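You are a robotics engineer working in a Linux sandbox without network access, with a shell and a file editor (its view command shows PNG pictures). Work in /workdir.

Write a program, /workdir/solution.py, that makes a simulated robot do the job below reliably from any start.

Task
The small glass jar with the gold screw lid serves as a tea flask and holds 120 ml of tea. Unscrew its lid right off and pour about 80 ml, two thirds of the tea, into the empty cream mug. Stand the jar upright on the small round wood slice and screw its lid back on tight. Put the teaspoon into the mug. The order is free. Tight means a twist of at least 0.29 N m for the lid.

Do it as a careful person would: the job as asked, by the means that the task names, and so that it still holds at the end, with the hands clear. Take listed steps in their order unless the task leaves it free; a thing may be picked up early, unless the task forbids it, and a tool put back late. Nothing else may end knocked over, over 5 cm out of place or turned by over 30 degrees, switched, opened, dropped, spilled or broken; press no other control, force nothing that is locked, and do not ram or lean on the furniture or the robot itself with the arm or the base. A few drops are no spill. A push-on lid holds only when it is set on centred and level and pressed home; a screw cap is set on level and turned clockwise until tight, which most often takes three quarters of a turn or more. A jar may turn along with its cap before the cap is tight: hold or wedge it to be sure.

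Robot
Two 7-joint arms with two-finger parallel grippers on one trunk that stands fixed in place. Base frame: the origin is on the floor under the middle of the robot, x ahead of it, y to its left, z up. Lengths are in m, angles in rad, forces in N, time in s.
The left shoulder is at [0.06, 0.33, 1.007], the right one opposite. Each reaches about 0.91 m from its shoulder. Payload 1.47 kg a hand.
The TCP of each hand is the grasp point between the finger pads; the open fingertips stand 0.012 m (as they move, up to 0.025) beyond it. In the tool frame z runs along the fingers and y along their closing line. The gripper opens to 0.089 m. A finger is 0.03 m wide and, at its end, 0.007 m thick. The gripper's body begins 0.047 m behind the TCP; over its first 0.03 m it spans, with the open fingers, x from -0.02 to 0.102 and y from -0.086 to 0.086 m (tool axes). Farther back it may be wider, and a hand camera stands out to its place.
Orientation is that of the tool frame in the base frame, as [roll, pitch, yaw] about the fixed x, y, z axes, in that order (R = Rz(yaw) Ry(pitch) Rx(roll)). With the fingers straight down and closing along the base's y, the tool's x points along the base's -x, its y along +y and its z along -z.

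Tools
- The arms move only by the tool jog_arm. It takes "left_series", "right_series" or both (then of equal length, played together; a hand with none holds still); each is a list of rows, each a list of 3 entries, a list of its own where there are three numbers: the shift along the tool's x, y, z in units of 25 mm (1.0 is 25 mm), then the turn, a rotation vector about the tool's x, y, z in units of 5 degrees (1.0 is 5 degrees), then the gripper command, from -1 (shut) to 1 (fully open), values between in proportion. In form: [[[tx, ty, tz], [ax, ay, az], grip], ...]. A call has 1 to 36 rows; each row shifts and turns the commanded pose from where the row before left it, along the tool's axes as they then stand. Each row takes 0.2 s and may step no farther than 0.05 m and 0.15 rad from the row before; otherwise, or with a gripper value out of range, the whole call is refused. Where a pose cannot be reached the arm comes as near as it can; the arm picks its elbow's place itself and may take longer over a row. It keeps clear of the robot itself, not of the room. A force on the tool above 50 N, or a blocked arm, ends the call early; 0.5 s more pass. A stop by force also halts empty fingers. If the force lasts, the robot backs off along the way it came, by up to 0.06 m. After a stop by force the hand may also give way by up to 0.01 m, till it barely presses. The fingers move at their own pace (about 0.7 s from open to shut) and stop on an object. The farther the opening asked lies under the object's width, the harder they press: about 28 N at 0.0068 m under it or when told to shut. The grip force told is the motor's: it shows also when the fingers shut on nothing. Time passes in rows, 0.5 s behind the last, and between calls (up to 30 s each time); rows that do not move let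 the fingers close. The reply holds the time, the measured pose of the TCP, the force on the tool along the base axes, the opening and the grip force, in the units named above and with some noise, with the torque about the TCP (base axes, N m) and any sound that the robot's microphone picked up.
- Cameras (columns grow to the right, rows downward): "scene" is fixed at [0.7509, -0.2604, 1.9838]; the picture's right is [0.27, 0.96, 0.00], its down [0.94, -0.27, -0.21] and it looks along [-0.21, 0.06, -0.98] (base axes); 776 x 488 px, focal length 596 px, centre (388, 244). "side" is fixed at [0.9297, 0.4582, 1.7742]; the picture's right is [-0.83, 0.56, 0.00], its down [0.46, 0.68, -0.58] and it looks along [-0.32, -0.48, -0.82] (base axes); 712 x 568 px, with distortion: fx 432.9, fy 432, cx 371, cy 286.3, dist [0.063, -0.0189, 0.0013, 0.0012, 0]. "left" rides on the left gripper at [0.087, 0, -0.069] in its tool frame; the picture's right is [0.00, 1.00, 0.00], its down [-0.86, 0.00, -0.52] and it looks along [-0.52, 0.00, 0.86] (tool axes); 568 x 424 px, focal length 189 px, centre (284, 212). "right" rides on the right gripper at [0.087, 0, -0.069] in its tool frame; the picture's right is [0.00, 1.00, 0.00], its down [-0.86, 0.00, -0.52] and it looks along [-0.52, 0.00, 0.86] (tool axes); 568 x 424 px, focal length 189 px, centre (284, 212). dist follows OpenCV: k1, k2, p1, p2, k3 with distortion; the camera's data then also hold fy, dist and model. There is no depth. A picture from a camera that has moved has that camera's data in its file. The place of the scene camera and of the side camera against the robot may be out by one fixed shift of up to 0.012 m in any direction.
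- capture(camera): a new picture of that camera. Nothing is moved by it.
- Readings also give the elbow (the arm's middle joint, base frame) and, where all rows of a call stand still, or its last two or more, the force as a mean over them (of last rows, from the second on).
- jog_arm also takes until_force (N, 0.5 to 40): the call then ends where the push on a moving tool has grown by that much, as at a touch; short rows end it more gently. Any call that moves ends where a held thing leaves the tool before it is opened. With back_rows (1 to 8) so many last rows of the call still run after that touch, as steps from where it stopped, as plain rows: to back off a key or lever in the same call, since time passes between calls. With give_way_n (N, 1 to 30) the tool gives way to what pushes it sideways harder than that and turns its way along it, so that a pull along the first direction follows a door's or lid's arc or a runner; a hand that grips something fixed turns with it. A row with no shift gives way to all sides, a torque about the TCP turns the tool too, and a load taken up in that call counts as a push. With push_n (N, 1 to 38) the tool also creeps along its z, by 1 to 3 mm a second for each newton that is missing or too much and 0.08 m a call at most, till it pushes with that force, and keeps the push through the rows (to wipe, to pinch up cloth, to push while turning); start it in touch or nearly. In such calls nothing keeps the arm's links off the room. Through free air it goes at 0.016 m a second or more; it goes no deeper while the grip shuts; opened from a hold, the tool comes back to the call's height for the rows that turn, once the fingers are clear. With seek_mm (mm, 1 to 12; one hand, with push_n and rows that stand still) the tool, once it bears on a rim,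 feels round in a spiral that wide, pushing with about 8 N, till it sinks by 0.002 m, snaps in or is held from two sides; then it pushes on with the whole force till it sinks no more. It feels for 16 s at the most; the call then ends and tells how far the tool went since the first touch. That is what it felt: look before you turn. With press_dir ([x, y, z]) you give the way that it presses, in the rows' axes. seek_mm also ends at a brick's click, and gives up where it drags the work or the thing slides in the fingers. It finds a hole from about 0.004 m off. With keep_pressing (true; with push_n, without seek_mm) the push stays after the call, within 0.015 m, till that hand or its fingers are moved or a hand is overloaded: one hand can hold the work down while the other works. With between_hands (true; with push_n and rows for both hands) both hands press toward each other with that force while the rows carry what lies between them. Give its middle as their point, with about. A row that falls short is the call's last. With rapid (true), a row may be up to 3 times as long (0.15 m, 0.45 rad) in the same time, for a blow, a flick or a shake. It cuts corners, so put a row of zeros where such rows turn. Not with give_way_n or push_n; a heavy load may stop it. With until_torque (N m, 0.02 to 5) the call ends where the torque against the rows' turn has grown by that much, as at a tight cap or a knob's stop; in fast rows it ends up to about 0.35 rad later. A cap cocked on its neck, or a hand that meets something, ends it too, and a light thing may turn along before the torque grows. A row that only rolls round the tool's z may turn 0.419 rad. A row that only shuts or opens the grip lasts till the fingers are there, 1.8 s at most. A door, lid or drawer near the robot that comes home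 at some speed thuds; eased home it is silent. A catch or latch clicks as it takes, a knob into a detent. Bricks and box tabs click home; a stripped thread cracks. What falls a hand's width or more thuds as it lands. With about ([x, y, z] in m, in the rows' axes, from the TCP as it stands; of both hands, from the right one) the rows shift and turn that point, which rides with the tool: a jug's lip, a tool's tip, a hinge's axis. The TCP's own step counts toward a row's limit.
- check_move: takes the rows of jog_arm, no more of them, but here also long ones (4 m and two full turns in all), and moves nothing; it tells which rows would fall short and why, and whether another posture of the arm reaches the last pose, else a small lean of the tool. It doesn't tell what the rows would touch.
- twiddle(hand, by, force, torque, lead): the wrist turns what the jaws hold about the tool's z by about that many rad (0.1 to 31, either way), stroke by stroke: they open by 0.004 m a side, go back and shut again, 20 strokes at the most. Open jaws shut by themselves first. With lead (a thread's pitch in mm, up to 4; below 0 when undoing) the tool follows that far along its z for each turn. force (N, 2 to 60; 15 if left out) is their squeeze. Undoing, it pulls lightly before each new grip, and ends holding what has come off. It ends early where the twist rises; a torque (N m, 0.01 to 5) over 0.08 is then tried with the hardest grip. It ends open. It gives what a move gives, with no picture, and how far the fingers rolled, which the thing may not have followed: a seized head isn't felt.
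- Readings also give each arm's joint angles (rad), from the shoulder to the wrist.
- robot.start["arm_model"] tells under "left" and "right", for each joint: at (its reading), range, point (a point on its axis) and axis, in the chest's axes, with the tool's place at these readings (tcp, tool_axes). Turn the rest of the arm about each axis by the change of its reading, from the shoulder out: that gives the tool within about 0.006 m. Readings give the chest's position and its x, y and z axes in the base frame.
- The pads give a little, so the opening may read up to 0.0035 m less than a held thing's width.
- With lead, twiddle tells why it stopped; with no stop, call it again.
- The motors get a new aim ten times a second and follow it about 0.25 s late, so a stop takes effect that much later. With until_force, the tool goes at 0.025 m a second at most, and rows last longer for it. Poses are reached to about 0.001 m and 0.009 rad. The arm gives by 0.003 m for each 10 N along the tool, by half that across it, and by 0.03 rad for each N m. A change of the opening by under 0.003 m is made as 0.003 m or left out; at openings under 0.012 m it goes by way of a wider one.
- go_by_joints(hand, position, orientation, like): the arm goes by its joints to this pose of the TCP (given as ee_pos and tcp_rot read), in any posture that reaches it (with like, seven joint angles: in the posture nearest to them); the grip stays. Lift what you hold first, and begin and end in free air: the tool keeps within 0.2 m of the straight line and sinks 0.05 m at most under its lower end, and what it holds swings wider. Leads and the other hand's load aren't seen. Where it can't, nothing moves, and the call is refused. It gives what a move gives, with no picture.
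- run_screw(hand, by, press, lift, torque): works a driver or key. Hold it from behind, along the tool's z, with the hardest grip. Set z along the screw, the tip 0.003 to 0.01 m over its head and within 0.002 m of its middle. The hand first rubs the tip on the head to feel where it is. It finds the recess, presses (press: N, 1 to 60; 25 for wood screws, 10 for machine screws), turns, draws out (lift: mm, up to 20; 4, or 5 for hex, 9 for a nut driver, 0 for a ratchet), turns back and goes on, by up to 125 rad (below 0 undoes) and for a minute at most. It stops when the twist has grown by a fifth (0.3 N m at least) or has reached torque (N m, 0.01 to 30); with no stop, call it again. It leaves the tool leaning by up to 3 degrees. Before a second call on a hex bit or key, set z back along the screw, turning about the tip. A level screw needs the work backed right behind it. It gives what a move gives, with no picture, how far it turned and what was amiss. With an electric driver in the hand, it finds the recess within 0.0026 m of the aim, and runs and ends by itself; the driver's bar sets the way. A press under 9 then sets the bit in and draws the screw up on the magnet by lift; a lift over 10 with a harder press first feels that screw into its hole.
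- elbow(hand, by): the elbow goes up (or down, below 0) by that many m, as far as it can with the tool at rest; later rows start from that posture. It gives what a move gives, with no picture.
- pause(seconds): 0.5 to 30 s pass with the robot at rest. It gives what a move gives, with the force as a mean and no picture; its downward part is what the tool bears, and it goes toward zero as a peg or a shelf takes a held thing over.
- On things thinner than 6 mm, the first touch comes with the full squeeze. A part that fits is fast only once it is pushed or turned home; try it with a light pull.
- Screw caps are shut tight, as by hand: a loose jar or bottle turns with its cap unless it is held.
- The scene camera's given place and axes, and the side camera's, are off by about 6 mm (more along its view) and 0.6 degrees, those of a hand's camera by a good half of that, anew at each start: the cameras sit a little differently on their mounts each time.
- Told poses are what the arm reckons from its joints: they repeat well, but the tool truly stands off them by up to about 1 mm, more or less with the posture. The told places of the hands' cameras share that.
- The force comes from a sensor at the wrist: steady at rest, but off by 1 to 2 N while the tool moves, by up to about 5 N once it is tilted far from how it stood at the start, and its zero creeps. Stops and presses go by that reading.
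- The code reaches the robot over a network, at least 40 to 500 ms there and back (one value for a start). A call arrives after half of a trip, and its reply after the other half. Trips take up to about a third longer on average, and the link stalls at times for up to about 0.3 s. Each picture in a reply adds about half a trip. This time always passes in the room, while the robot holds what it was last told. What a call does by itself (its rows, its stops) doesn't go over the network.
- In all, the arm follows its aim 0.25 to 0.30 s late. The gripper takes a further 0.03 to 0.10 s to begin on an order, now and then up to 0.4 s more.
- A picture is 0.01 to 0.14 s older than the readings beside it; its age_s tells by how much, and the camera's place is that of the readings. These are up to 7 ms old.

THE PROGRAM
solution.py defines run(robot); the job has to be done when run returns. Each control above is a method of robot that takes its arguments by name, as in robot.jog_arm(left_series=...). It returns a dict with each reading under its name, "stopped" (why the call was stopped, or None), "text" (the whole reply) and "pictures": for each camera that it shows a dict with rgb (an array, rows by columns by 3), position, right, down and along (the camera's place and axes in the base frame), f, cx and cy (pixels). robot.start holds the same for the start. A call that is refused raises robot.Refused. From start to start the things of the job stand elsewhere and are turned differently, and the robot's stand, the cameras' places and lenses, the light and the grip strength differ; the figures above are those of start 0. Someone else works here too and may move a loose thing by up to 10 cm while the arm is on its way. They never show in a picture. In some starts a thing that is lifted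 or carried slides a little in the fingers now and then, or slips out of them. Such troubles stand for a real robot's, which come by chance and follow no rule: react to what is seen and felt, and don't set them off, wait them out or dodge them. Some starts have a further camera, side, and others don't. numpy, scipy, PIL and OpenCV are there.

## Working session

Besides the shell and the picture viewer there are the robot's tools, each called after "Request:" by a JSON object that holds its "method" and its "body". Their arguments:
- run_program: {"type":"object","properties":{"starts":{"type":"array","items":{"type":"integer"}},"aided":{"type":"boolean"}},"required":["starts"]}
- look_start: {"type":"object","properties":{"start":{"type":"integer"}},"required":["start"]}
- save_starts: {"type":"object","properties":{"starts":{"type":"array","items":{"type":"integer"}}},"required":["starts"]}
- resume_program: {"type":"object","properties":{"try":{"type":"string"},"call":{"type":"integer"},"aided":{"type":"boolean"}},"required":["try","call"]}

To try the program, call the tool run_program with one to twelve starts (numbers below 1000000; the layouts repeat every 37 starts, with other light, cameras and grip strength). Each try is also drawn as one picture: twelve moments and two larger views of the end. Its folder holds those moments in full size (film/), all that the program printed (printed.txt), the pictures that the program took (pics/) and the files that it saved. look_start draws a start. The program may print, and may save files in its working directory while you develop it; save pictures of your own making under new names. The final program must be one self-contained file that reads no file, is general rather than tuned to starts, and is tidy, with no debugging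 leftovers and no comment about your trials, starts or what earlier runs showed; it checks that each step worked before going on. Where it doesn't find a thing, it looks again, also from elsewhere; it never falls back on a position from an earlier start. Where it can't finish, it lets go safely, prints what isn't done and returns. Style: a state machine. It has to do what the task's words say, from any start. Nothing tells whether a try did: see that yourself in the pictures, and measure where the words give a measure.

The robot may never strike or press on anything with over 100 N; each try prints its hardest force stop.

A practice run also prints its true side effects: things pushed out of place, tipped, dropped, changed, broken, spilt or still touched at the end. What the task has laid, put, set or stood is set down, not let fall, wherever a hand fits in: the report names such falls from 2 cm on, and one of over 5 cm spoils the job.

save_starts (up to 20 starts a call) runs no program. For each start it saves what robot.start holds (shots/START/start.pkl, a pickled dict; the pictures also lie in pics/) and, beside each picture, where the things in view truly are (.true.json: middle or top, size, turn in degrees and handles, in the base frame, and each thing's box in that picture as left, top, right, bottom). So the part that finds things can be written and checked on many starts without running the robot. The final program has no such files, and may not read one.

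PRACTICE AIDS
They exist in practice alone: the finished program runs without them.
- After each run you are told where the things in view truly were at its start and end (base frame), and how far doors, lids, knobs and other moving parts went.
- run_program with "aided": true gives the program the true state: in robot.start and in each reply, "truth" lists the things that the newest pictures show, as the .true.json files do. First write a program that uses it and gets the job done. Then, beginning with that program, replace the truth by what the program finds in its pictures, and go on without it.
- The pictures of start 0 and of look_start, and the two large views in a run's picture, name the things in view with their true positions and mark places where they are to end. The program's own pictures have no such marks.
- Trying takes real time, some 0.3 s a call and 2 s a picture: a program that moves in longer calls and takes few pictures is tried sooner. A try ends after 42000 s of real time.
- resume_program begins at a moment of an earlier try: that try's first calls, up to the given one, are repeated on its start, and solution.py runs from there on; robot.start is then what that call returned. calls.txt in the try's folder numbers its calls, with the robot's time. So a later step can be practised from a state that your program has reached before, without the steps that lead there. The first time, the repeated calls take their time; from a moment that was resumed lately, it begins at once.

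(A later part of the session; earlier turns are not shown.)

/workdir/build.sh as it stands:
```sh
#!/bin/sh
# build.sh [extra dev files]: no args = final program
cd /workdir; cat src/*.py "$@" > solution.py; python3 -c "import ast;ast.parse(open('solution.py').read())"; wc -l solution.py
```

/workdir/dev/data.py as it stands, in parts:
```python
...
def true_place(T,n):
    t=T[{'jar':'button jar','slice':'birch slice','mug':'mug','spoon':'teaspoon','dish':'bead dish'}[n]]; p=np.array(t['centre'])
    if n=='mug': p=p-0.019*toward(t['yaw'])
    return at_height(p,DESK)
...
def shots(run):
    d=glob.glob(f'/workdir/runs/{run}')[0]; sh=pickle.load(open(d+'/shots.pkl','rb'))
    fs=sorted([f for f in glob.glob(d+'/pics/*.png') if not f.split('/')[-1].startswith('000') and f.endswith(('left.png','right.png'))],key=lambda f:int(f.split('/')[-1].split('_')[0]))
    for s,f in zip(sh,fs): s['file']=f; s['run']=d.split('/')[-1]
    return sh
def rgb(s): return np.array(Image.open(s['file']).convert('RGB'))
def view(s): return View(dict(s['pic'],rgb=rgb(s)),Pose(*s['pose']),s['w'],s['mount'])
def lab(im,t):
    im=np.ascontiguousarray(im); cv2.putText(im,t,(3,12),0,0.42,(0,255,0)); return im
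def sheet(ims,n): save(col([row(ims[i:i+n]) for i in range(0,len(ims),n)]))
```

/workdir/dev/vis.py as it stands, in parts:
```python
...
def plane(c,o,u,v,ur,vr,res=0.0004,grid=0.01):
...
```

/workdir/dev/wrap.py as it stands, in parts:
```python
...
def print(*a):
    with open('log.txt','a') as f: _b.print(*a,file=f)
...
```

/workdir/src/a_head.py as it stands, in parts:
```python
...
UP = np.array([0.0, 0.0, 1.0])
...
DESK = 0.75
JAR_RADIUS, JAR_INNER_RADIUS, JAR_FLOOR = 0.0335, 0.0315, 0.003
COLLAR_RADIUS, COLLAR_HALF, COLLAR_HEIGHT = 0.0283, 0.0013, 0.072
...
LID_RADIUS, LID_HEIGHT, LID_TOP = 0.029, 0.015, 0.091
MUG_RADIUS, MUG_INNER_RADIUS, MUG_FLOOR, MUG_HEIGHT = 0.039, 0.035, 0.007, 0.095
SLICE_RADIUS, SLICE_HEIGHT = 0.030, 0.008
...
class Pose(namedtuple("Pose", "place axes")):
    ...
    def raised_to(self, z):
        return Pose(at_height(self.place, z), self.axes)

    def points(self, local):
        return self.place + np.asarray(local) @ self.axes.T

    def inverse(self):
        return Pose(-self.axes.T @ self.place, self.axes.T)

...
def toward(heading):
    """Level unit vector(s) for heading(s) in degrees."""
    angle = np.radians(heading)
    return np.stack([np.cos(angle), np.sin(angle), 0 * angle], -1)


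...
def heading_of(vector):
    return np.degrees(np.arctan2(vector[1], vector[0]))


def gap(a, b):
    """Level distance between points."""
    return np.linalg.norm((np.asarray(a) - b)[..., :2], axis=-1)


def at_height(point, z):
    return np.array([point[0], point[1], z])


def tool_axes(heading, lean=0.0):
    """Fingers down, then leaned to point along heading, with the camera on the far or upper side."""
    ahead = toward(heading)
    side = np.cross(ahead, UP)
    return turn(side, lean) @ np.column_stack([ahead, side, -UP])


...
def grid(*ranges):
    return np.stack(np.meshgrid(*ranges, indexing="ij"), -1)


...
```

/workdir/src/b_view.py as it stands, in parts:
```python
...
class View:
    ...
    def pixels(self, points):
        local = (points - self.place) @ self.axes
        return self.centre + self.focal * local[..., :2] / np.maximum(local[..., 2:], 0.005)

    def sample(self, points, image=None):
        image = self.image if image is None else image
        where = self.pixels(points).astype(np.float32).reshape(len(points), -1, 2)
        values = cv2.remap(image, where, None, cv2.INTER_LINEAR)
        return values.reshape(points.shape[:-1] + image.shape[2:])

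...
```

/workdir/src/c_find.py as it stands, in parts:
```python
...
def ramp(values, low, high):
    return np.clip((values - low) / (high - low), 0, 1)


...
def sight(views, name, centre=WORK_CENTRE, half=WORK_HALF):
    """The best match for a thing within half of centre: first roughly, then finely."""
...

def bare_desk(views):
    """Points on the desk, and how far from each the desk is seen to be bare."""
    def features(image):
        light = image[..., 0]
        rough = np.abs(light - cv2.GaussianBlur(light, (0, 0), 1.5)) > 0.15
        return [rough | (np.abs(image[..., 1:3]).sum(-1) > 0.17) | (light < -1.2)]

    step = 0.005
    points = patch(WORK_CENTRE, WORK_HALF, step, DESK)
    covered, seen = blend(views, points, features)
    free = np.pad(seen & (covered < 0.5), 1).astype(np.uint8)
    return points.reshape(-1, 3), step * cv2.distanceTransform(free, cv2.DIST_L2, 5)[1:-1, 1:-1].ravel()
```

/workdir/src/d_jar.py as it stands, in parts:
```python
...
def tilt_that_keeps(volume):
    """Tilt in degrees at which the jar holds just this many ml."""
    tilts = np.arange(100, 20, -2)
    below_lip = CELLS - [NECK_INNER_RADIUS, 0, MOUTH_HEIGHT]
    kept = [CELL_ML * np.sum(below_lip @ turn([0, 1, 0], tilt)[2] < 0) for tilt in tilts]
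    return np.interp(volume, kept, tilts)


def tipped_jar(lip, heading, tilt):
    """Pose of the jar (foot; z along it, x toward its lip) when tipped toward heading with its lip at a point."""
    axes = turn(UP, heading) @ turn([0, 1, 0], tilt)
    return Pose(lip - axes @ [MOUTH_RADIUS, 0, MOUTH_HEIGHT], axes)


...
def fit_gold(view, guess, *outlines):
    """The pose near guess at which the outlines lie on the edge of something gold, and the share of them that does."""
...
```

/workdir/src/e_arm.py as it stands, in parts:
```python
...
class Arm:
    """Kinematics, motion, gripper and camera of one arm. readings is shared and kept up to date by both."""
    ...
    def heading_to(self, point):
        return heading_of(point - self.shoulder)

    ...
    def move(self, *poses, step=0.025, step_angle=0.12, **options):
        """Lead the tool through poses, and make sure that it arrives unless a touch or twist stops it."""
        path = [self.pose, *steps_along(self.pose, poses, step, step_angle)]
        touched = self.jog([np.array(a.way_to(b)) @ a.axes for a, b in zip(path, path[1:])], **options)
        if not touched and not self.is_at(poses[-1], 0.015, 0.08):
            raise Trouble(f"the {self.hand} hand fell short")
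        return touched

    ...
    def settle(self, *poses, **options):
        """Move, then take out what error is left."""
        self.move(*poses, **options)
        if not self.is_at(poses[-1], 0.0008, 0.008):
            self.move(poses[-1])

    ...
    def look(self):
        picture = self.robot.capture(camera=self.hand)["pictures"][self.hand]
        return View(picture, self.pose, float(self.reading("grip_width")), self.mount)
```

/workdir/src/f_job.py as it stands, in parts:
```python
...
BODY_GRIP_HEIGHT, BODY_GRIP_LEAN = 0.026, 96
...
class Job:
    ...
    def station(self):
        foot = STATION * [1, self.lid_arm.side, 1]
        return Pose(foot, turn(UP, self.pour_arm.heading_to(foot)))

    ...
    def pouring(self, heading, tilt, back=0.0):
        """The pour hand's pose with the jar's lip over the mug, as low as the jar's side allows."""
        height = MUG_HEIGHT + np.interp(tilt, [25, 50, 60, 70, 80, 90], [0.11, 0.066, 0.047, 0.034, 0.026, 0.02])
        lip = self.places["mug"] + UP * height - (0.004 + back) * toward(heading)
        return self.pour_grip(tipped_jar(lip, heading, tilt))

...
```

View /tmp/m.png

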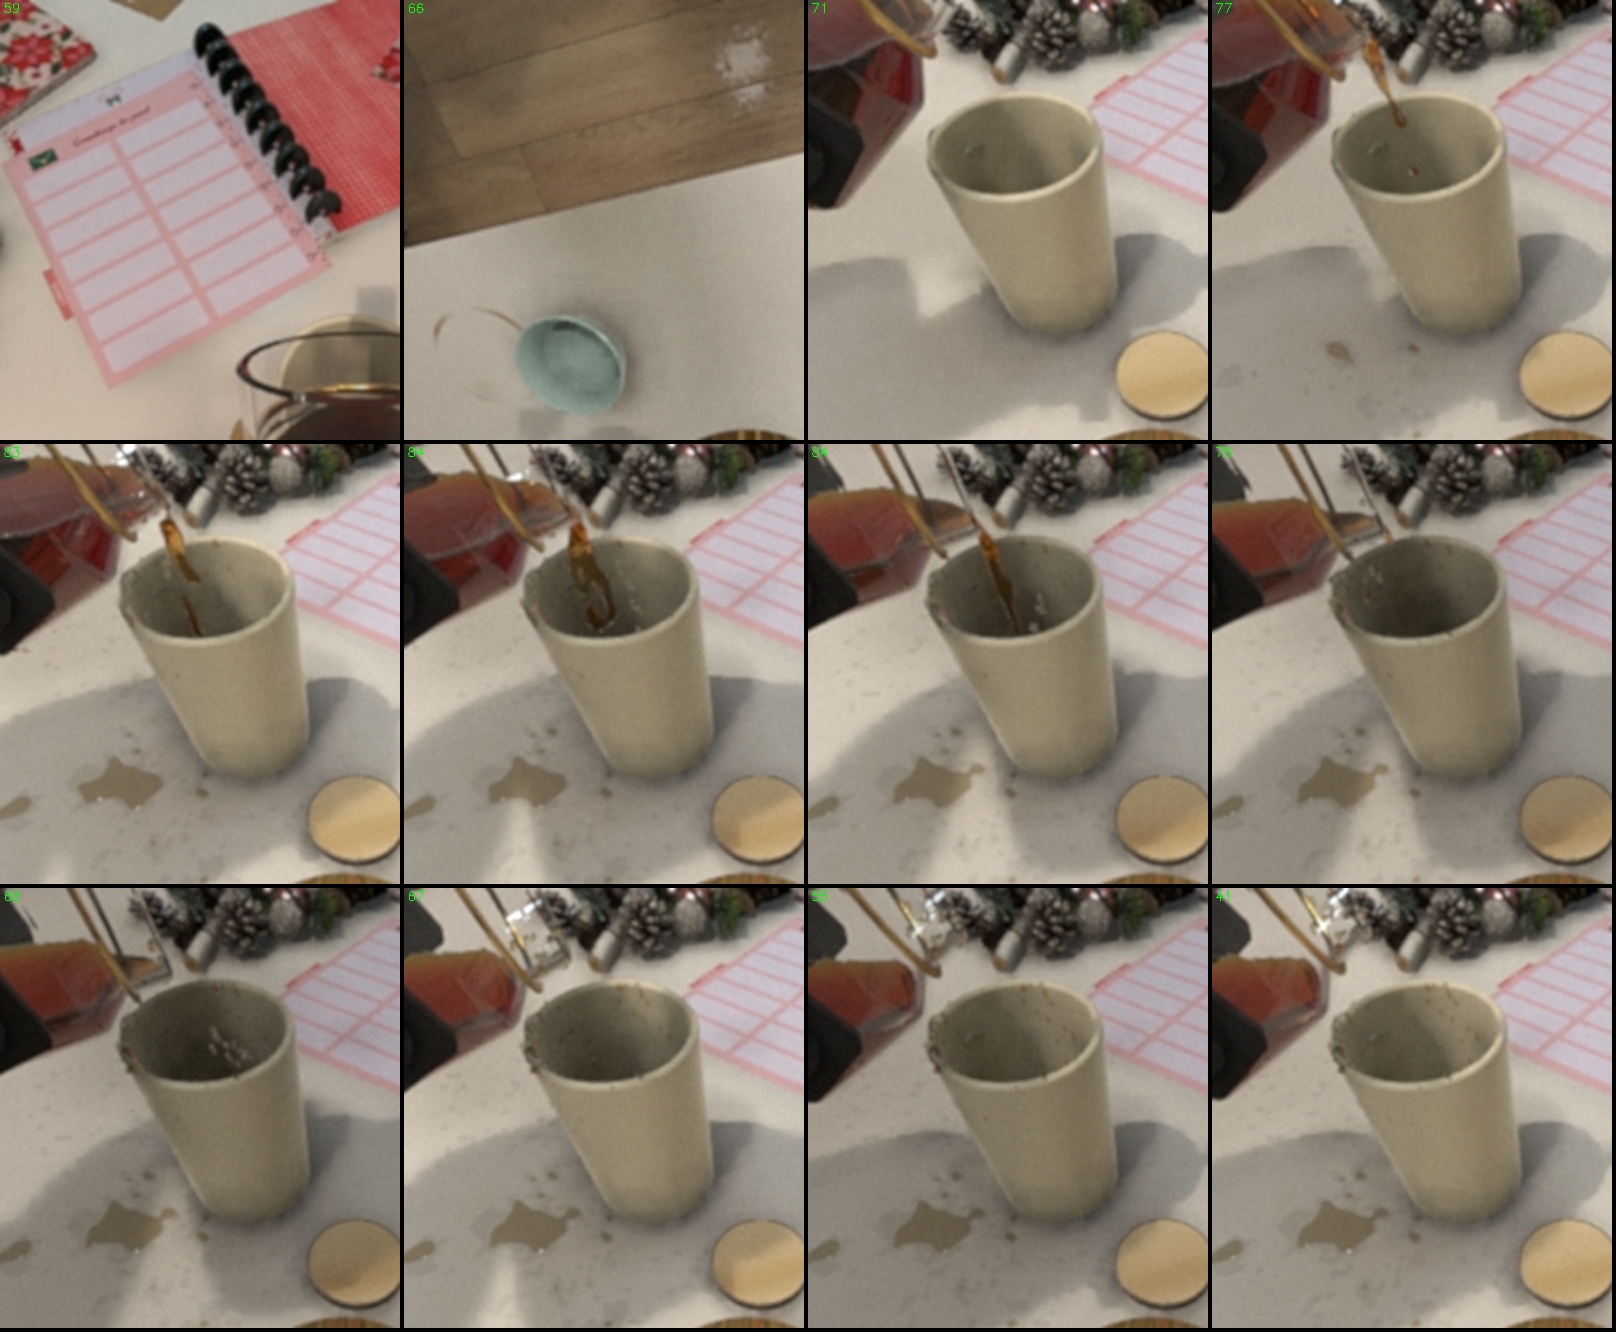

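```bash
cd /workdir; python3 - <<'E'
s=open('src/d_jar.py').read()
s=s.replace('''def tipped_jar(''','''def tea_line(view, wall, heights):
    """Height at which the tea ends on a stretch of a vessel's wall (points at its foot), or None if none shows."""
    colours = view.sample(wall + UP * heights[:, None, None])
    tea = np.median(colours[..., 1] - 0.3 * colours[..., 0], axis=1)
    drop = np.convolve(tea, [-1] * 4 + [0] + [1] * 4, "valid") / 4
    return heights[4 + np.argmax(drop)] if drop.max() > 0.06 else None


def tea_in_jar(view, foot):
    """ml in the upright jar, from a level view of its near wall."""
    wall = foot + JAR_INNER_RADIUS * toward(heading_of(view.place - foot) + np.arange(-40, 41, 5))
    level = tea_line(view, wall, np.arange(0.028, 0.056, 0.00025))
    return level and 1e6 * np.pi * JAR_INNER_RADIUS ** 2 * (level - JAR_FLOOR)


def tea_in_mug(view, foot):
    """ml in the mug, from a slanting view of its far wall."""
    wall = foot + MUG_INNER_RADIUS * toward(heading_of(foot - view.place) + np.arange(-30, 31, 3))
    level = tea_line(view, wall, np.arange(MUG_FLOOR, 0.05, 0.0005))
    return level and 1e6 * np.pi * MUG_INNER_RADIUS ** 2 * (level - MUG_FLOOR)


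def tipped_jar(''')
open('src/d_jar.py','w').write(s)
E
cat > /tmp/a.py <<'E'
exec(open('/workdir/dev/data.py').read())
def jl(s,lo,hi):
    v=view(s); t=np.array(s['truth']['button jar']['centre'])-UP*0.044
    p,f=fit_gold(v,Pose(t,np.eye(3)),collar_outline,lid_outline); c=p.points(UP*COLLAR_HEIGHT); c=v.place+(c-v.place)*gap(t,v.place)/gap(c,v.place); foot=c-UP*COLLAR_HEIGHT
    return [round(1000*tea_line(v,q+JAR_INNER_RADIUS*toward(heading_of(v.place-q)+np.arange(-40,41,5)),np.arange(lo,hi,0.00025)),1) for q in (t,foot)]
ims=[]
for st in (41,51,53):
    S=shots(f'013_start{st}'); by=lambda st:[s for s in S if s['state']==st]
    s=by('pour')[4]; v=view(s); m=sight([v],'mug',true_place(s['truth'],'mug'),0.03)
    print(st,'before',jl(by('hand_over')[0],0.028,0.056),'after',jl(by('take_back')[1],0.01,0.023),'mug fit %.2f'%m.fit,(m.place-true_place(s['truth'],'mug'))*1000,tea_in_mug(v,m.place),tea_in_mug(v,true_place(s['truth'],'mug')))
    x,y=v.pixels(m.place+UP*0.07).astype(int); im=cv2.resize(rgb(s)[y-65:y+55,x-60:x+60],None,fx=4,fy=4,interpolation=cv2.INTER_CUBIC)
    for r,h in((0.035,0.095),(0.039,0.095),(0.035,0.007+tea_in_mug(v,m.place)/3848)):
        for q in v.pixels(m.place+UP*h+r*toward(np.arange(0,360,10))): cv2.circle(im,tuple(int(k) for k in (q-[x-60,y-65]+.5)*4),1,(0,255,255),-1)
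    ims.append(im)
print(s['truth']['mug'])
S=shots('013_start51'); s=[s for s in S if s['state']=='put_spoon_in'][-1]
import vis
c={k:np.array(x) for k,x in s['pic'].items()}; c['rgb']=rgb(s); c['position']=view(s).place
ims.append(vis.plane(c,true_place(s['truth'],'mug')+UP*0.027,[1,0,0],[0,1,0],(-0.06,0.06),(-0.06,0.06),0.00025))
sheet(ims,4)
E
python3 /tmp/a.py
```

```text
41 before [np.float64(41.0), np.float64(40.5)] after [np.float64(20.5), np.float64(21.5)] mug fit 0.86 [0.  1.3 0. ] 65.4236670110074 61.5752160103599
51 before [np.float64(39.8), np.float64(40.3)] after [np.float64(16.5), np.float64(16.5)] mug fit 0.82 [-0.7  0.6  0. ] 55.802539509388666 51.954088508741165
53 before [np.float64(41.3), np.float64(39.8)] after [np.float64(17.5), np.float64(15.3)] mug fit 0.80 [-0.7 -1.4  0. ] 76.96902001294987 71.19634351197864
{'name': 'mug', 'centre': [0.701, 0.24, 0.797], 'size': [0.116, 0.078, 0.095], 'yaw': -132.0, 'tilt': 0, 'foot_top_z': [0.75, 0.845], 'handles': [[0.666, 0.2, 0.805]]}
```

View /tmp/m.png

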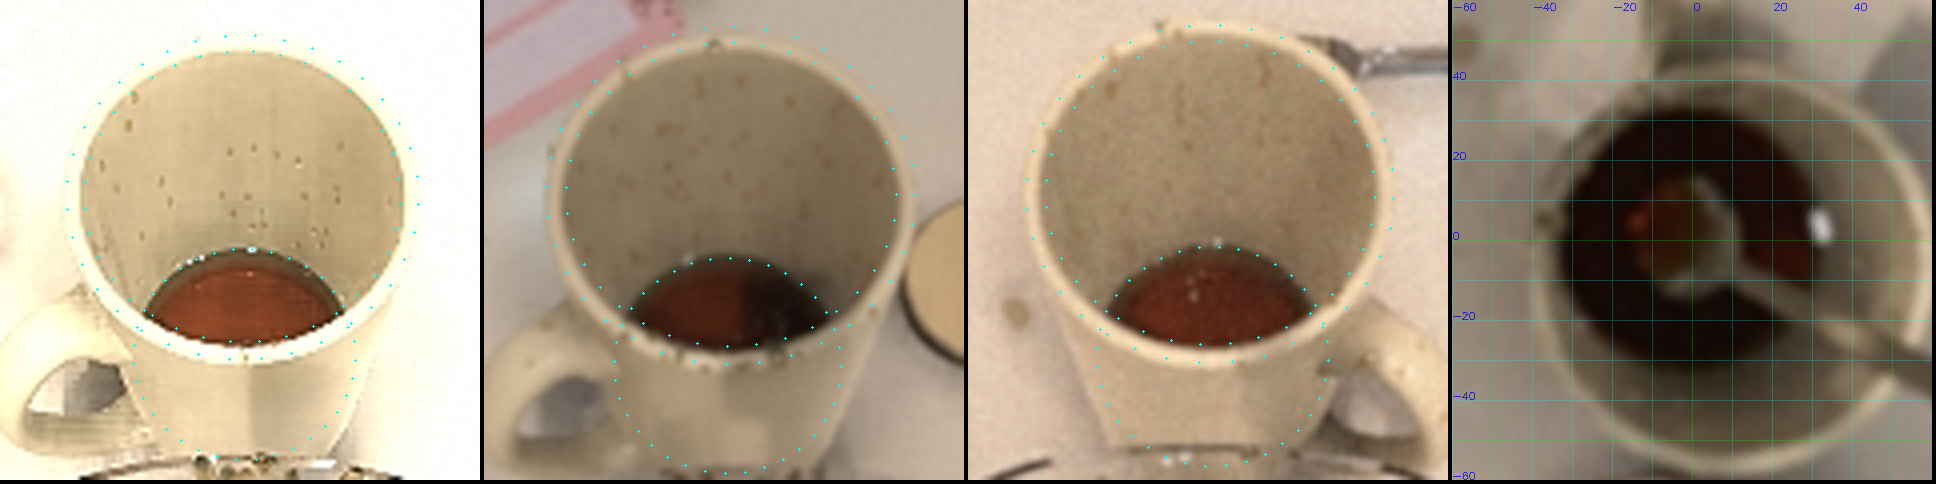

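```bash
cd /workdir; python3 - <<'E'
s=open('src/d_jar.py').read()
a=s.index('def tea_line('); b=s.index('def tipped_jar(')
s=s[:a]+'''def line_on_wall(view, wall, low, high):
    """Height between low and high at which a stretch of wall (points at its foot) turns lighter, and by how much."""
    heights = np.arange(low, high, 0.00025)
    light = np.exp(view.sample(wall + UP * heights[:, None, None])[..., 0]).mean(1)
    index = np.argmax(light[12:] - light[:-12] + light[9:-3] - light[3:-9])
    return heights[index + 6], np.log(light[index + 12] / light[index])


def tea_in_jar(view, foot):
    """ml in the upright jar, from a level view of its near wall; None if no tea line shows."""
    wall = foot + JAR_INNER_RADIUS * toward(heading_of(view.place - foot) + np.arange(-40, 41, 4))
    level, contrast = line_on_wall(view, wall, 0.028, 0.056)
    return 1e6 * np.pi * JAR_INNER_RADIUS ** 2 * (level - JAR_FLOOR) if contrast > 0.25 else None


def tea_in_mug(view, foot):
    """ml in the mug, from how far under the rim the tea meets its far wall; None if no tea line shows."""
    wall = foot + MUG_INNER_RADIUS * toward(heading_of(foot - view.place) + np.arange(-30, 31, 2))
    level, contrast = line_on_wall(view, wall, 0.002, 0.05)
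    level += MUG_HEIGHT - line_on_wall(view, wall, MUG_HEIGHT - 0.008, MUG_HEIGHT + 0.005)[0]
    return 1e6 * np.pi * MUG_INNER_RADIUS ** 2 * (level - MUG_FLOOR) if contrast > 0.15 else None


'''+s[b:]
open('src/d_jar.py','w').write(s)
E
cat > dev/amount.py <<'E'
exec(open('/workdir/dev/data.py').read())
def jl(s,lo,hi):
    v=view(s); t=np.array(s['truth']['button jar']['centre'])-UP*0.044
    p,f=fit_gold(v,Pose(t,np.eye(3)),collar_outline,lid_outline); c=p.points(UP*COLLAR_HEIGHT); c=v.place+(c-v.place)*gap(t,v.place)/gap(c,v.place); foot=c-UP*COLLAR_HEIGHT
    return np.array([line_on_wall(v,q+JAR_INNER_RADIUS*toward(heading_of(v.place-q)+np.arange(-40,41,5)),lo,hi)[0] for q in (t,foot)])*1000
for st in (41,51,53):
    S=shots(f'013_start{st}'); by=lambda st:[s for s in S if s['state']==st]
    s=by('pour')[4]; v=view(s); m=sight([v],'mug',true_place(s['truth'],'mug'),0.03); foot=m.place
    wall = foot + MUG_INNER_RADIUS * toward(heading_of(foot - v.place) + np.arange(-30, 31, 2))
    print(st,'before',jl(by('hand_over')[0],0.028,0.056),'after',jl(by('take_back')[1],0.01,0.025),tea_in_mug(v,m.place),tea_in_mug(v,true_place(s['truth'],'mug')),line_on_wall(v, wall, 0.002, 0.05),line_on_wall(v, wall, 0.087, 0.1),s['mount'])
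E
python3 dev/amount.py | sed 's/np.float..//g'
cat > dev/x2.py <<'E'
_ai=Arm.__init__
def _init(self,robot,hand,readings):
    robot.start=dict(robot.start); robot.start.setdefault('pictures',{})
    if hand not in robot.start['pictures']: robot.start['pictures']=dict(robot.start['pictures'],**robot.r.capture(camera=hand)['pictures'])
    _ai(self,robot,hand,readings)
Arm.__init__=_init
def _hook(job):
    def go():
        L,R=job.arms; job.pour_arm,job.lid_arm=L,R; L.asked_opening=R.asked_opening=0
        st=job.station(); job.jar_in_hand=Pose(st.place+UP*BODY_GRIP_HEIGHT,tool_axes(heading_of(st.axes[:,0]),96)).inverse()@st
        m=job.places['mug']=np.array([0.764,-0.056,DESK]); h=L.heading_to(m)
        P=Pose(at_height(m-0.19*toward(65)-0.02*toward(h),0.85),tool_axes(40,55))
        R.move(P.raised_to(0.95),P)
        at=lambda t: job.pouring(h,t,-0.004-np.interp(t,*OFF))
        L.settle(at(51))
        L.move(*map(at,TILTS),step=0.04,step_angle=0.145); R.look()
        L.move(*map(at,np.r_[[TILTS[-1]]*HOLD,np.arange(TILTS[-1]-8,50,-8)]),step=0.04,step_angle=0.145); R.look()
        L.move(job.pouring(h,58,0.075)); R.look(); v=L.look(); print('TEA',tea_in_mug(v,sight([v],'mug',m,0.02).place))
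    job.run=go
E
echo "OFF=([66,78],[0.012,0.004]); TILTS=np.arange(54,85,3); HOLD=9" > /tmp/v.py; ./build.sh dev/wrap.py dev/x2.py /tmp/v.py
```

```text
41 before [41.25 40.5 ] after [20.5 21.5] 62.53732876052191 63.49944151068379 ((0.02375000000000002), (0.38823596)) ((0.0955), (0.20498957)) [ 0.092  0.001 -0.075]
51 before [40.  40.5] after [16.75 16.75] 67.34789251133128 65.42366701100754 ((0.02300000000000002), (0.30931026)) ((0.0935), (0.23559536)) [ 0.089 -0.003 -0.068]
53 before [41.5 40. ] after [17.75 15.5 ] 73.12056901230254 72.15845626214066 ((0.027750000000000025), (0.28696662)) ((0.09675), (0.26436183)) [ 0.087  0.001 -0.07 ]
1165 solution.py
```

Request:
{"method": "resume_program", "body": {"try": "runs/013_start51", "call": 52, "aided": true}}

```text
start 51: the program ran to its end; ended at 117 s after 11 calls; force stops 0; side effects: button jar tipped; button jar is still touched; button jar/cap is still touched; picture: runs/016_start51/film.png
truly, at the start (base frame, m): button jar middle [0.624, -0.436, 0.794], turned -136.0 degrees; mug middle [0.763, -0.037, 0.797], turned 95.0 degrees; birch slice middle [0.757, -0.152, 0.754], turned 151.0 degrees; teaspoon middle [0.749, 0.33, 0.757], turned -52.0 degrees; lid middle [0.624, -0.436, 0.834], turned -136.0 degrees
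truly, at the end (base frame, m): button jar middle [0.65, 0.006, 0.892], turned -91.0 degrees; mug middle [0.763, -0.037, 0.797], turned 95.0 degrees; birch slice middle [0.757, -0.152, 0.754], turned 151.0 degrees; teaspoon middle [0.749, 0.33, 0.757], turned -52.0 degrees; lid middle [0.675, -0.213, 0.839], turned 109.0 degrees; birch stick middle [0.926, 0.182, 0.757], turned -152.0 degrees; planner back cover middle [1.033, -0.218, 0.755], turned to 184.8 degrees (shut 0.0, open 190.0); floral sheet middle [0.998, -0.366, 0.751], its own corners [[0.854, -0.358, 0.75], [0.951, -0.51, 0.75], [1.149, -0.383, 0.75], [1.052, -0.231, 0.755]], 100% lying open; card list page middle [0.998, -0.014, 0.758], its own corners [[0.876, 0.076, 0.754], [0.884, -0.104, 0.762], [1.119, -0.093, 0.763], [1.111, 0.086, 0.754]], 100% lying open; cards divider middle [0.999, -0.014, 0.757], its own corners [[0.877, 0.074, 0.753], [0.887, -0.106, 0.762], [1.121, -0.093, 0.762], [1.111, 0.087, 0.753]], 100% lying open; frosted cone pick middle [0.945, 0.212, 0.773], turned -90.0 degrees; card list page middle [1.0, -0.015, 0.758], its own corners [[0.877, 0.073, 0.753], [0.888, -0.106, 0.762], [1.123, -0.091, 0.762], [1.111, 0.088, 0.753]], 100% lying open; frosted pine cone middle [0.973, 0.166, 0.77], turned -90.0 degrees; disc planner middle [1.031, -0.119, 0.766], turned -89.0 degrees; bead dish middle [0.705, -0.6, 0.77], turned -90.0 degrees; birch stick middle [0.963, 0.202, 0.756], turned -152.0 degrees
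truly, parts that move: planner front cover turns from -2 (shut) to 190 (open) degrees: 184.8 at the start, 184.8 to 184.8 on the way, 184.8 at the end; planner back cover turns from 0 (shut) to 190 (open) degrees: 184.8 at the start, 184.8 to 184.8 on the way, 184.8 at the end
```

```bash
cd /workdir; echo "OFF=([66,78],[0.010,0.0]); TILTS=[58,65,72,76,79,82,84]; HOLD=12" > /tmp/v.py; ./build.sh dev/wrap.py dev/x2.py /tmp/v.py
```

```text
1165 solution.py
```

Request:
{"method": "resume_program", "body": {"try": "runs/013_start51", "call": 52, "aided": true}}

```text
start 51: the program ran to its end; ended at 117 s after 12 calls; force stops 0; side effects: button jar tipped; button jar is still touched; button jar/cap is still touched; picture: runs/017_start51/film.png
truly, at the start (base frame, m): button jar middle [0.624, -0.436, 0.794], turned -136.0 degrees; mug middle [0.763, -0.037, 0.797], turned 95.0 degrees; birch slice middle [0.757, -0.152, 0.754], turned 151.0 degrees; teaspoon middle [0.749, 0.33, 0.757], turned -52.0 degrees; lid middle [0.624, -0.436, 0.834], turned -136.0 degrees
truly, at the end (base frame, m): button jar middle [0.65, 0.006, 0.893], turned -91.0 degrees; mug middle [0.763, -0.037, 0.797], turned 95.0 degrees; birch slice middle [0.757, -0.152, 0.754], turned 151.0 degrees; teaspoon middle [0.749, 0.33, 0.757], turned -52.0 degrees; lid middle [0.675, -0.212, 0.839], turned 109.0 degrees; birch stick middle [0.926, 0.182, 0.757], turned -152.0 degrees; planner back cover middle [1.033, -0.218, 0.755], turned to 184.8 degrees (shut 0.0, open 190.0); floral sheet middle [0.998, -0.366, 0.751], its own corners [[0.854, -0.358, 0.75], [0.951, -0.51, 0.75], [1.149, -0.383, 0.75], [1.052, -0.231, 0.755]], 100% lying open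; card list page middle [0.998, -0.014, 0.758], its own corners [[0.876, 0.076, 0.754], [0.884, -0.104, 0.762], [1.119, -0.093, 0.763], [1.111, 0.086, 0.754]], 100% lying open; cards divider middle [0.999, -0.014, 0.757], its own corners [[0.877, 0.074, 0.753], [0.887, -0.106, 0.762], [1.121, -0.093, 0.762], [1.111, 0.087, 0.753]], 100% lying open; card list page middle [1.0, -0.015, 0.758], its own corners [[0.877, 0.073, 0.753], [0.888, -0.106, 0.762], [1.123, -0.091, 0.762], [1.111, 0.088, 0.753]], 100% lying open; frosted cone pick middle [0.945, 0.212, 0.773], turned -90.0 degrees; frosted pine cone middle [0.973, 0.166, 0.77], turned -90.0 degrees; disc planner middle [1.031, -0.119, 0.766], turned -89.0 degrees; bead dish middle [0.705, -0.6, 0.77], turned -90.0 degrees; birch stick middle [0.963, 0.202, 0.756], turned -152.0 degrees
truly, parts that move: planner front cover turns from -2 (shut) to 190 (open) degrees: 184.8 at the start, 184.8 to 184.8 on the way, 184.8 at the end; planner back cover turns from 0 (shut) to 190 (open) degrees: 184.8 at the start, 184.8 to 184.8 on the way, 184.8 at the end
```

```bash
cd /workdir; cat > dev/pv.py <<'E'
exec(open('/workdir/dev/data.py').read())
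ims=[]
for r in sys.argv[1:]:
    fs=sorted(glob.glob(f'runs/{r}_*/pics/*t.png'))[-4:]; print([l for l in open(glob.glob(f'runs/{r}_*/log.txt')[0]) if 'TEA' in l])
    for f,s in zip(fs,shots(r+'_*')):
        s['file']=f; v=view(s); x,y=v.pixels(np.array([0.74,-0.045,0.83])).astype(int); x=max(x,100); y=max(y,100)
        ims.append(lab(cv2.resize(rgb(s)[y-100:y+120,x-100:x+100],None,fx=2,fy=2,interpolation=cv2.INTER_CUBIC),r))
sheet(ims,4)
E
python3 dev/pv.py 016 017
```

```text
['TEA 75.04479451262628\n']
['TEA 74.0826817624644\n']
```

View /tmp/m.png

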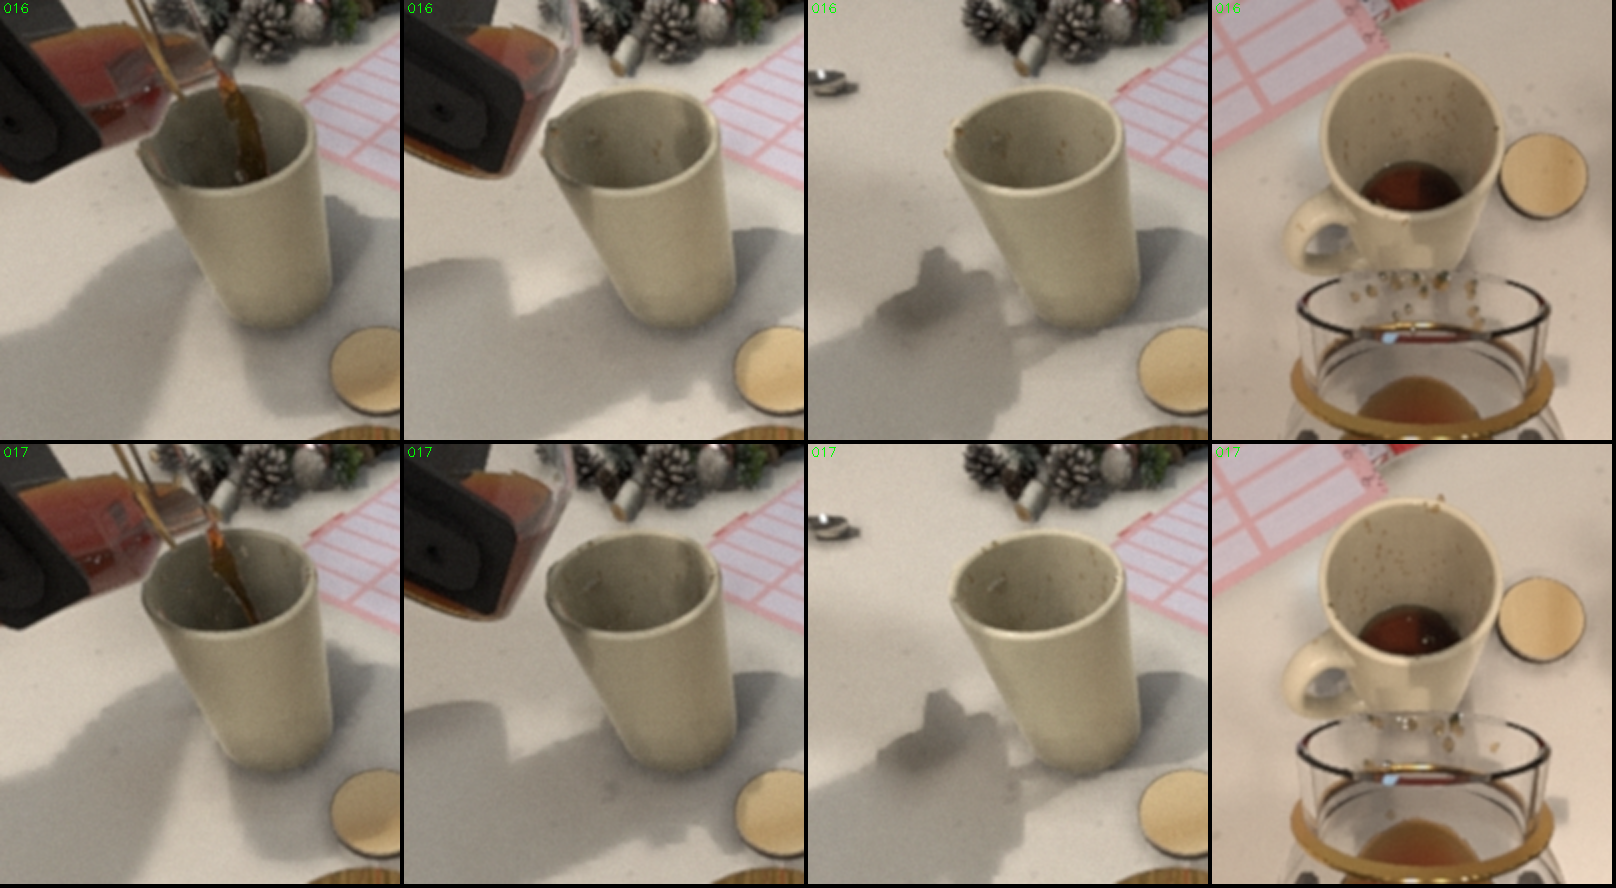

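```bash
cd /workdir; sed -i 's/= 0.0335, 0.0315, 0.003/= 0.0335, 0.0315, 0.002/; s/= 0.039, 0.035, 0.007, 0.095/= 0.039, 0.035, 0.0065, 0.095/' src/a_head.py
python3 - <<'E'
s=open('src/c_find.py').read()
s=s.replace('''def bare_desk(''','''def spoon_in_mug(view, mug):
    """How clearly (0 to 1) a thin bar slants out of the mug across its rim."""
    heading, aside, out = np.moveaxis(grid(np.arange(0, 360, 3), np.arange(-0.016, 0.017, 0.004),
                                           np.linspace(0.018, 0.048, 16)).reshape(-1, 16, 3), -1, 0)
    across = toward(heading + 90)
    bars = mug + out[..., None] * (toward(heading) + 1.8 * UP) + aside[..., None] * across + UP * 0.034
    middle, left, right = (view.sample(bars + way * across)[..., 0] for way in (0, 0.007, -0.007))
    contrast = np.maximum(middle - np.maximum(left, right), np.minimum(left, right) - middle)
    return ramp(contrast, 0.04, 0.15).mean(1).max()


def bare_desk(''')
open('src/c_find.py','w').write(s)
E
cat > /tmp/a.py <<'E'
exec(open('/workdir/dev/data.py').read())
print([(v,round(tilt_that_keeps(v),1)) for v in (25,30,34,40,50,120)])
R=('011_start0','013_start41','013_start51','013_start53')
C=[(view(s),s) for r in R for s in shots(r) if s['state']=='pour' or (s['state']=='set_lid_on' and s['hand']=='left' and s['truth']['lid']['centre'][2]>1.03)]
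def run(tag):
    e=[];d=[];ff=[]
    for v,s in C:
        g=Pose(*s['pose'])@Pose(*s['jih']); p,f=fit_gold(v,g,co); t=s['truth']['button jar']; a=toward(heading_of(g.axes[:,1])-90)
        tt=t['tilt']*(1 if s['state']=='pour' else -1)
        e.append(np.degrees(np.arctan2(p.axes[:,2]@a,p.axes[2,2]))-tt); d.append((p.points(UP*0.044)-t['centre'])@g.axes*1000); ff.append(f)
    print(tag,'tilt %.1f+-%.1f max %.1f'%(np.mean(e),np.std(e),np.abs(e).max()),np.mean(d,0).round(1),np.std(d,0).round(1),'minfit %.2f'%min(ff))
for span,wide,half in [(85,0.0013,0.0013),(100,0.0013,0.0013),(85,0.0016,0.0011),(100,0.0016,0.0011),(110,0.0016,0.0011),(100,0.0019,0.001),(100,0.0016,0.0014)]:
    def co(eye):
        radial = toward(heading_of(eye) + np.arange(-span, span+1, 5))
        core = (COLLAR_RADIUS - wide) * radial + UP * COLLAR_HEIGHT
        across = np.cross(core - eye, np.cross(UP, radial))
        outward = np.vstack([across, -across]) / np.tile(np.linalg.norm(across, axis=1), 2)[:, None]
        return np.vstack([core, core]) + outward*[wide,wide,half], outward
    run((span,wide,half))
o=[]
for r in R+('013_start38','013_start63','013_start69'):
    for s in shots(r):
        if s['state'] in('survey','put_spoon_in') and s['w']>0.08 and gap(Pose(*s['pose']).points(s['mount']),true_place(s['truth'],'mug'))<0.06: o.append((s['state'][0],round(float(spoon_in_mug(view(s),true_place(s['truth'],'mug'))),2)))
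print(o)
E
python3 /tmp/a.py | sed 's/np.float64//g'
```

```text
[(25, (86.4)), (30, (84.8)), (34, (83.6)), (40, (81.8)), (50, (79.1)), (120, (62.6))]
(85, 0.0013, 0.0013) tilt 0.4+-1.0 max 2.7 [-0.6 -0.1  0.4] [0.9 0.5 0.4] minfit 0.57
(100, 0.0013, 0.0013) tilt 0.3+-0.9 max 2.5 [-0.5 -0.1  0.4] [0.8 0.4 0.5] minfit 0.45
(85, 0.0016, 0.0011) tilt 0.6+-1.0 max 2.9 [-0.9 -0.1  0.2] [0.9 0.5 0.5] minfit 0.56
(100, 0.0016, 0.0011) tilt 0.4+-0.9 max 2.3 [-0.8 -0.1  0.3] [0.8 0.5 0.6] minfit 0.41
(110, 0.0016, 0.0011) tilt 0.5+-0.8 max 2.3 [-0.9 -0.1  0.2] [0.9 0.5 0.4] minfit 0.44
(100, 0.0019, 0.001) tilt 0.1+-1.2 max 3.7 [-0.8 -0.1  0.2] [1.  0.5 0.5] minfit 0.46
(100, 0.0016, 0.0014) tilt 0.4+-0.7 max 1.6 [-0.8 -0.1  0.2] [0.8 0.5 0.6] minfit 0.54
[('s', 0.44), ('p', 0.94), ('s', 0.5), ('s', 0.49), ('s', 0.48), ('s', 0.47), ('s', 0.39), ('s', 0.42), ('s', 0.45), ('p', 0.93), ('s', 0.54), ('s', 0.42), ('s', 0.46), ('s', 0.36), ('s', 0.46), ('s', 0.5), ('s', 0.45), ('s', 0.56), ('s', 0.43), ('s', 0.41), ('s', 0.43), ('s', 0.44), ('s', 0.41), ('s', 0.46), ('s', 0.44), ('s', 0.46), ('s', 0.45), ('s', 0.58), ('s', 0.49), ('s', 0.54)]
```

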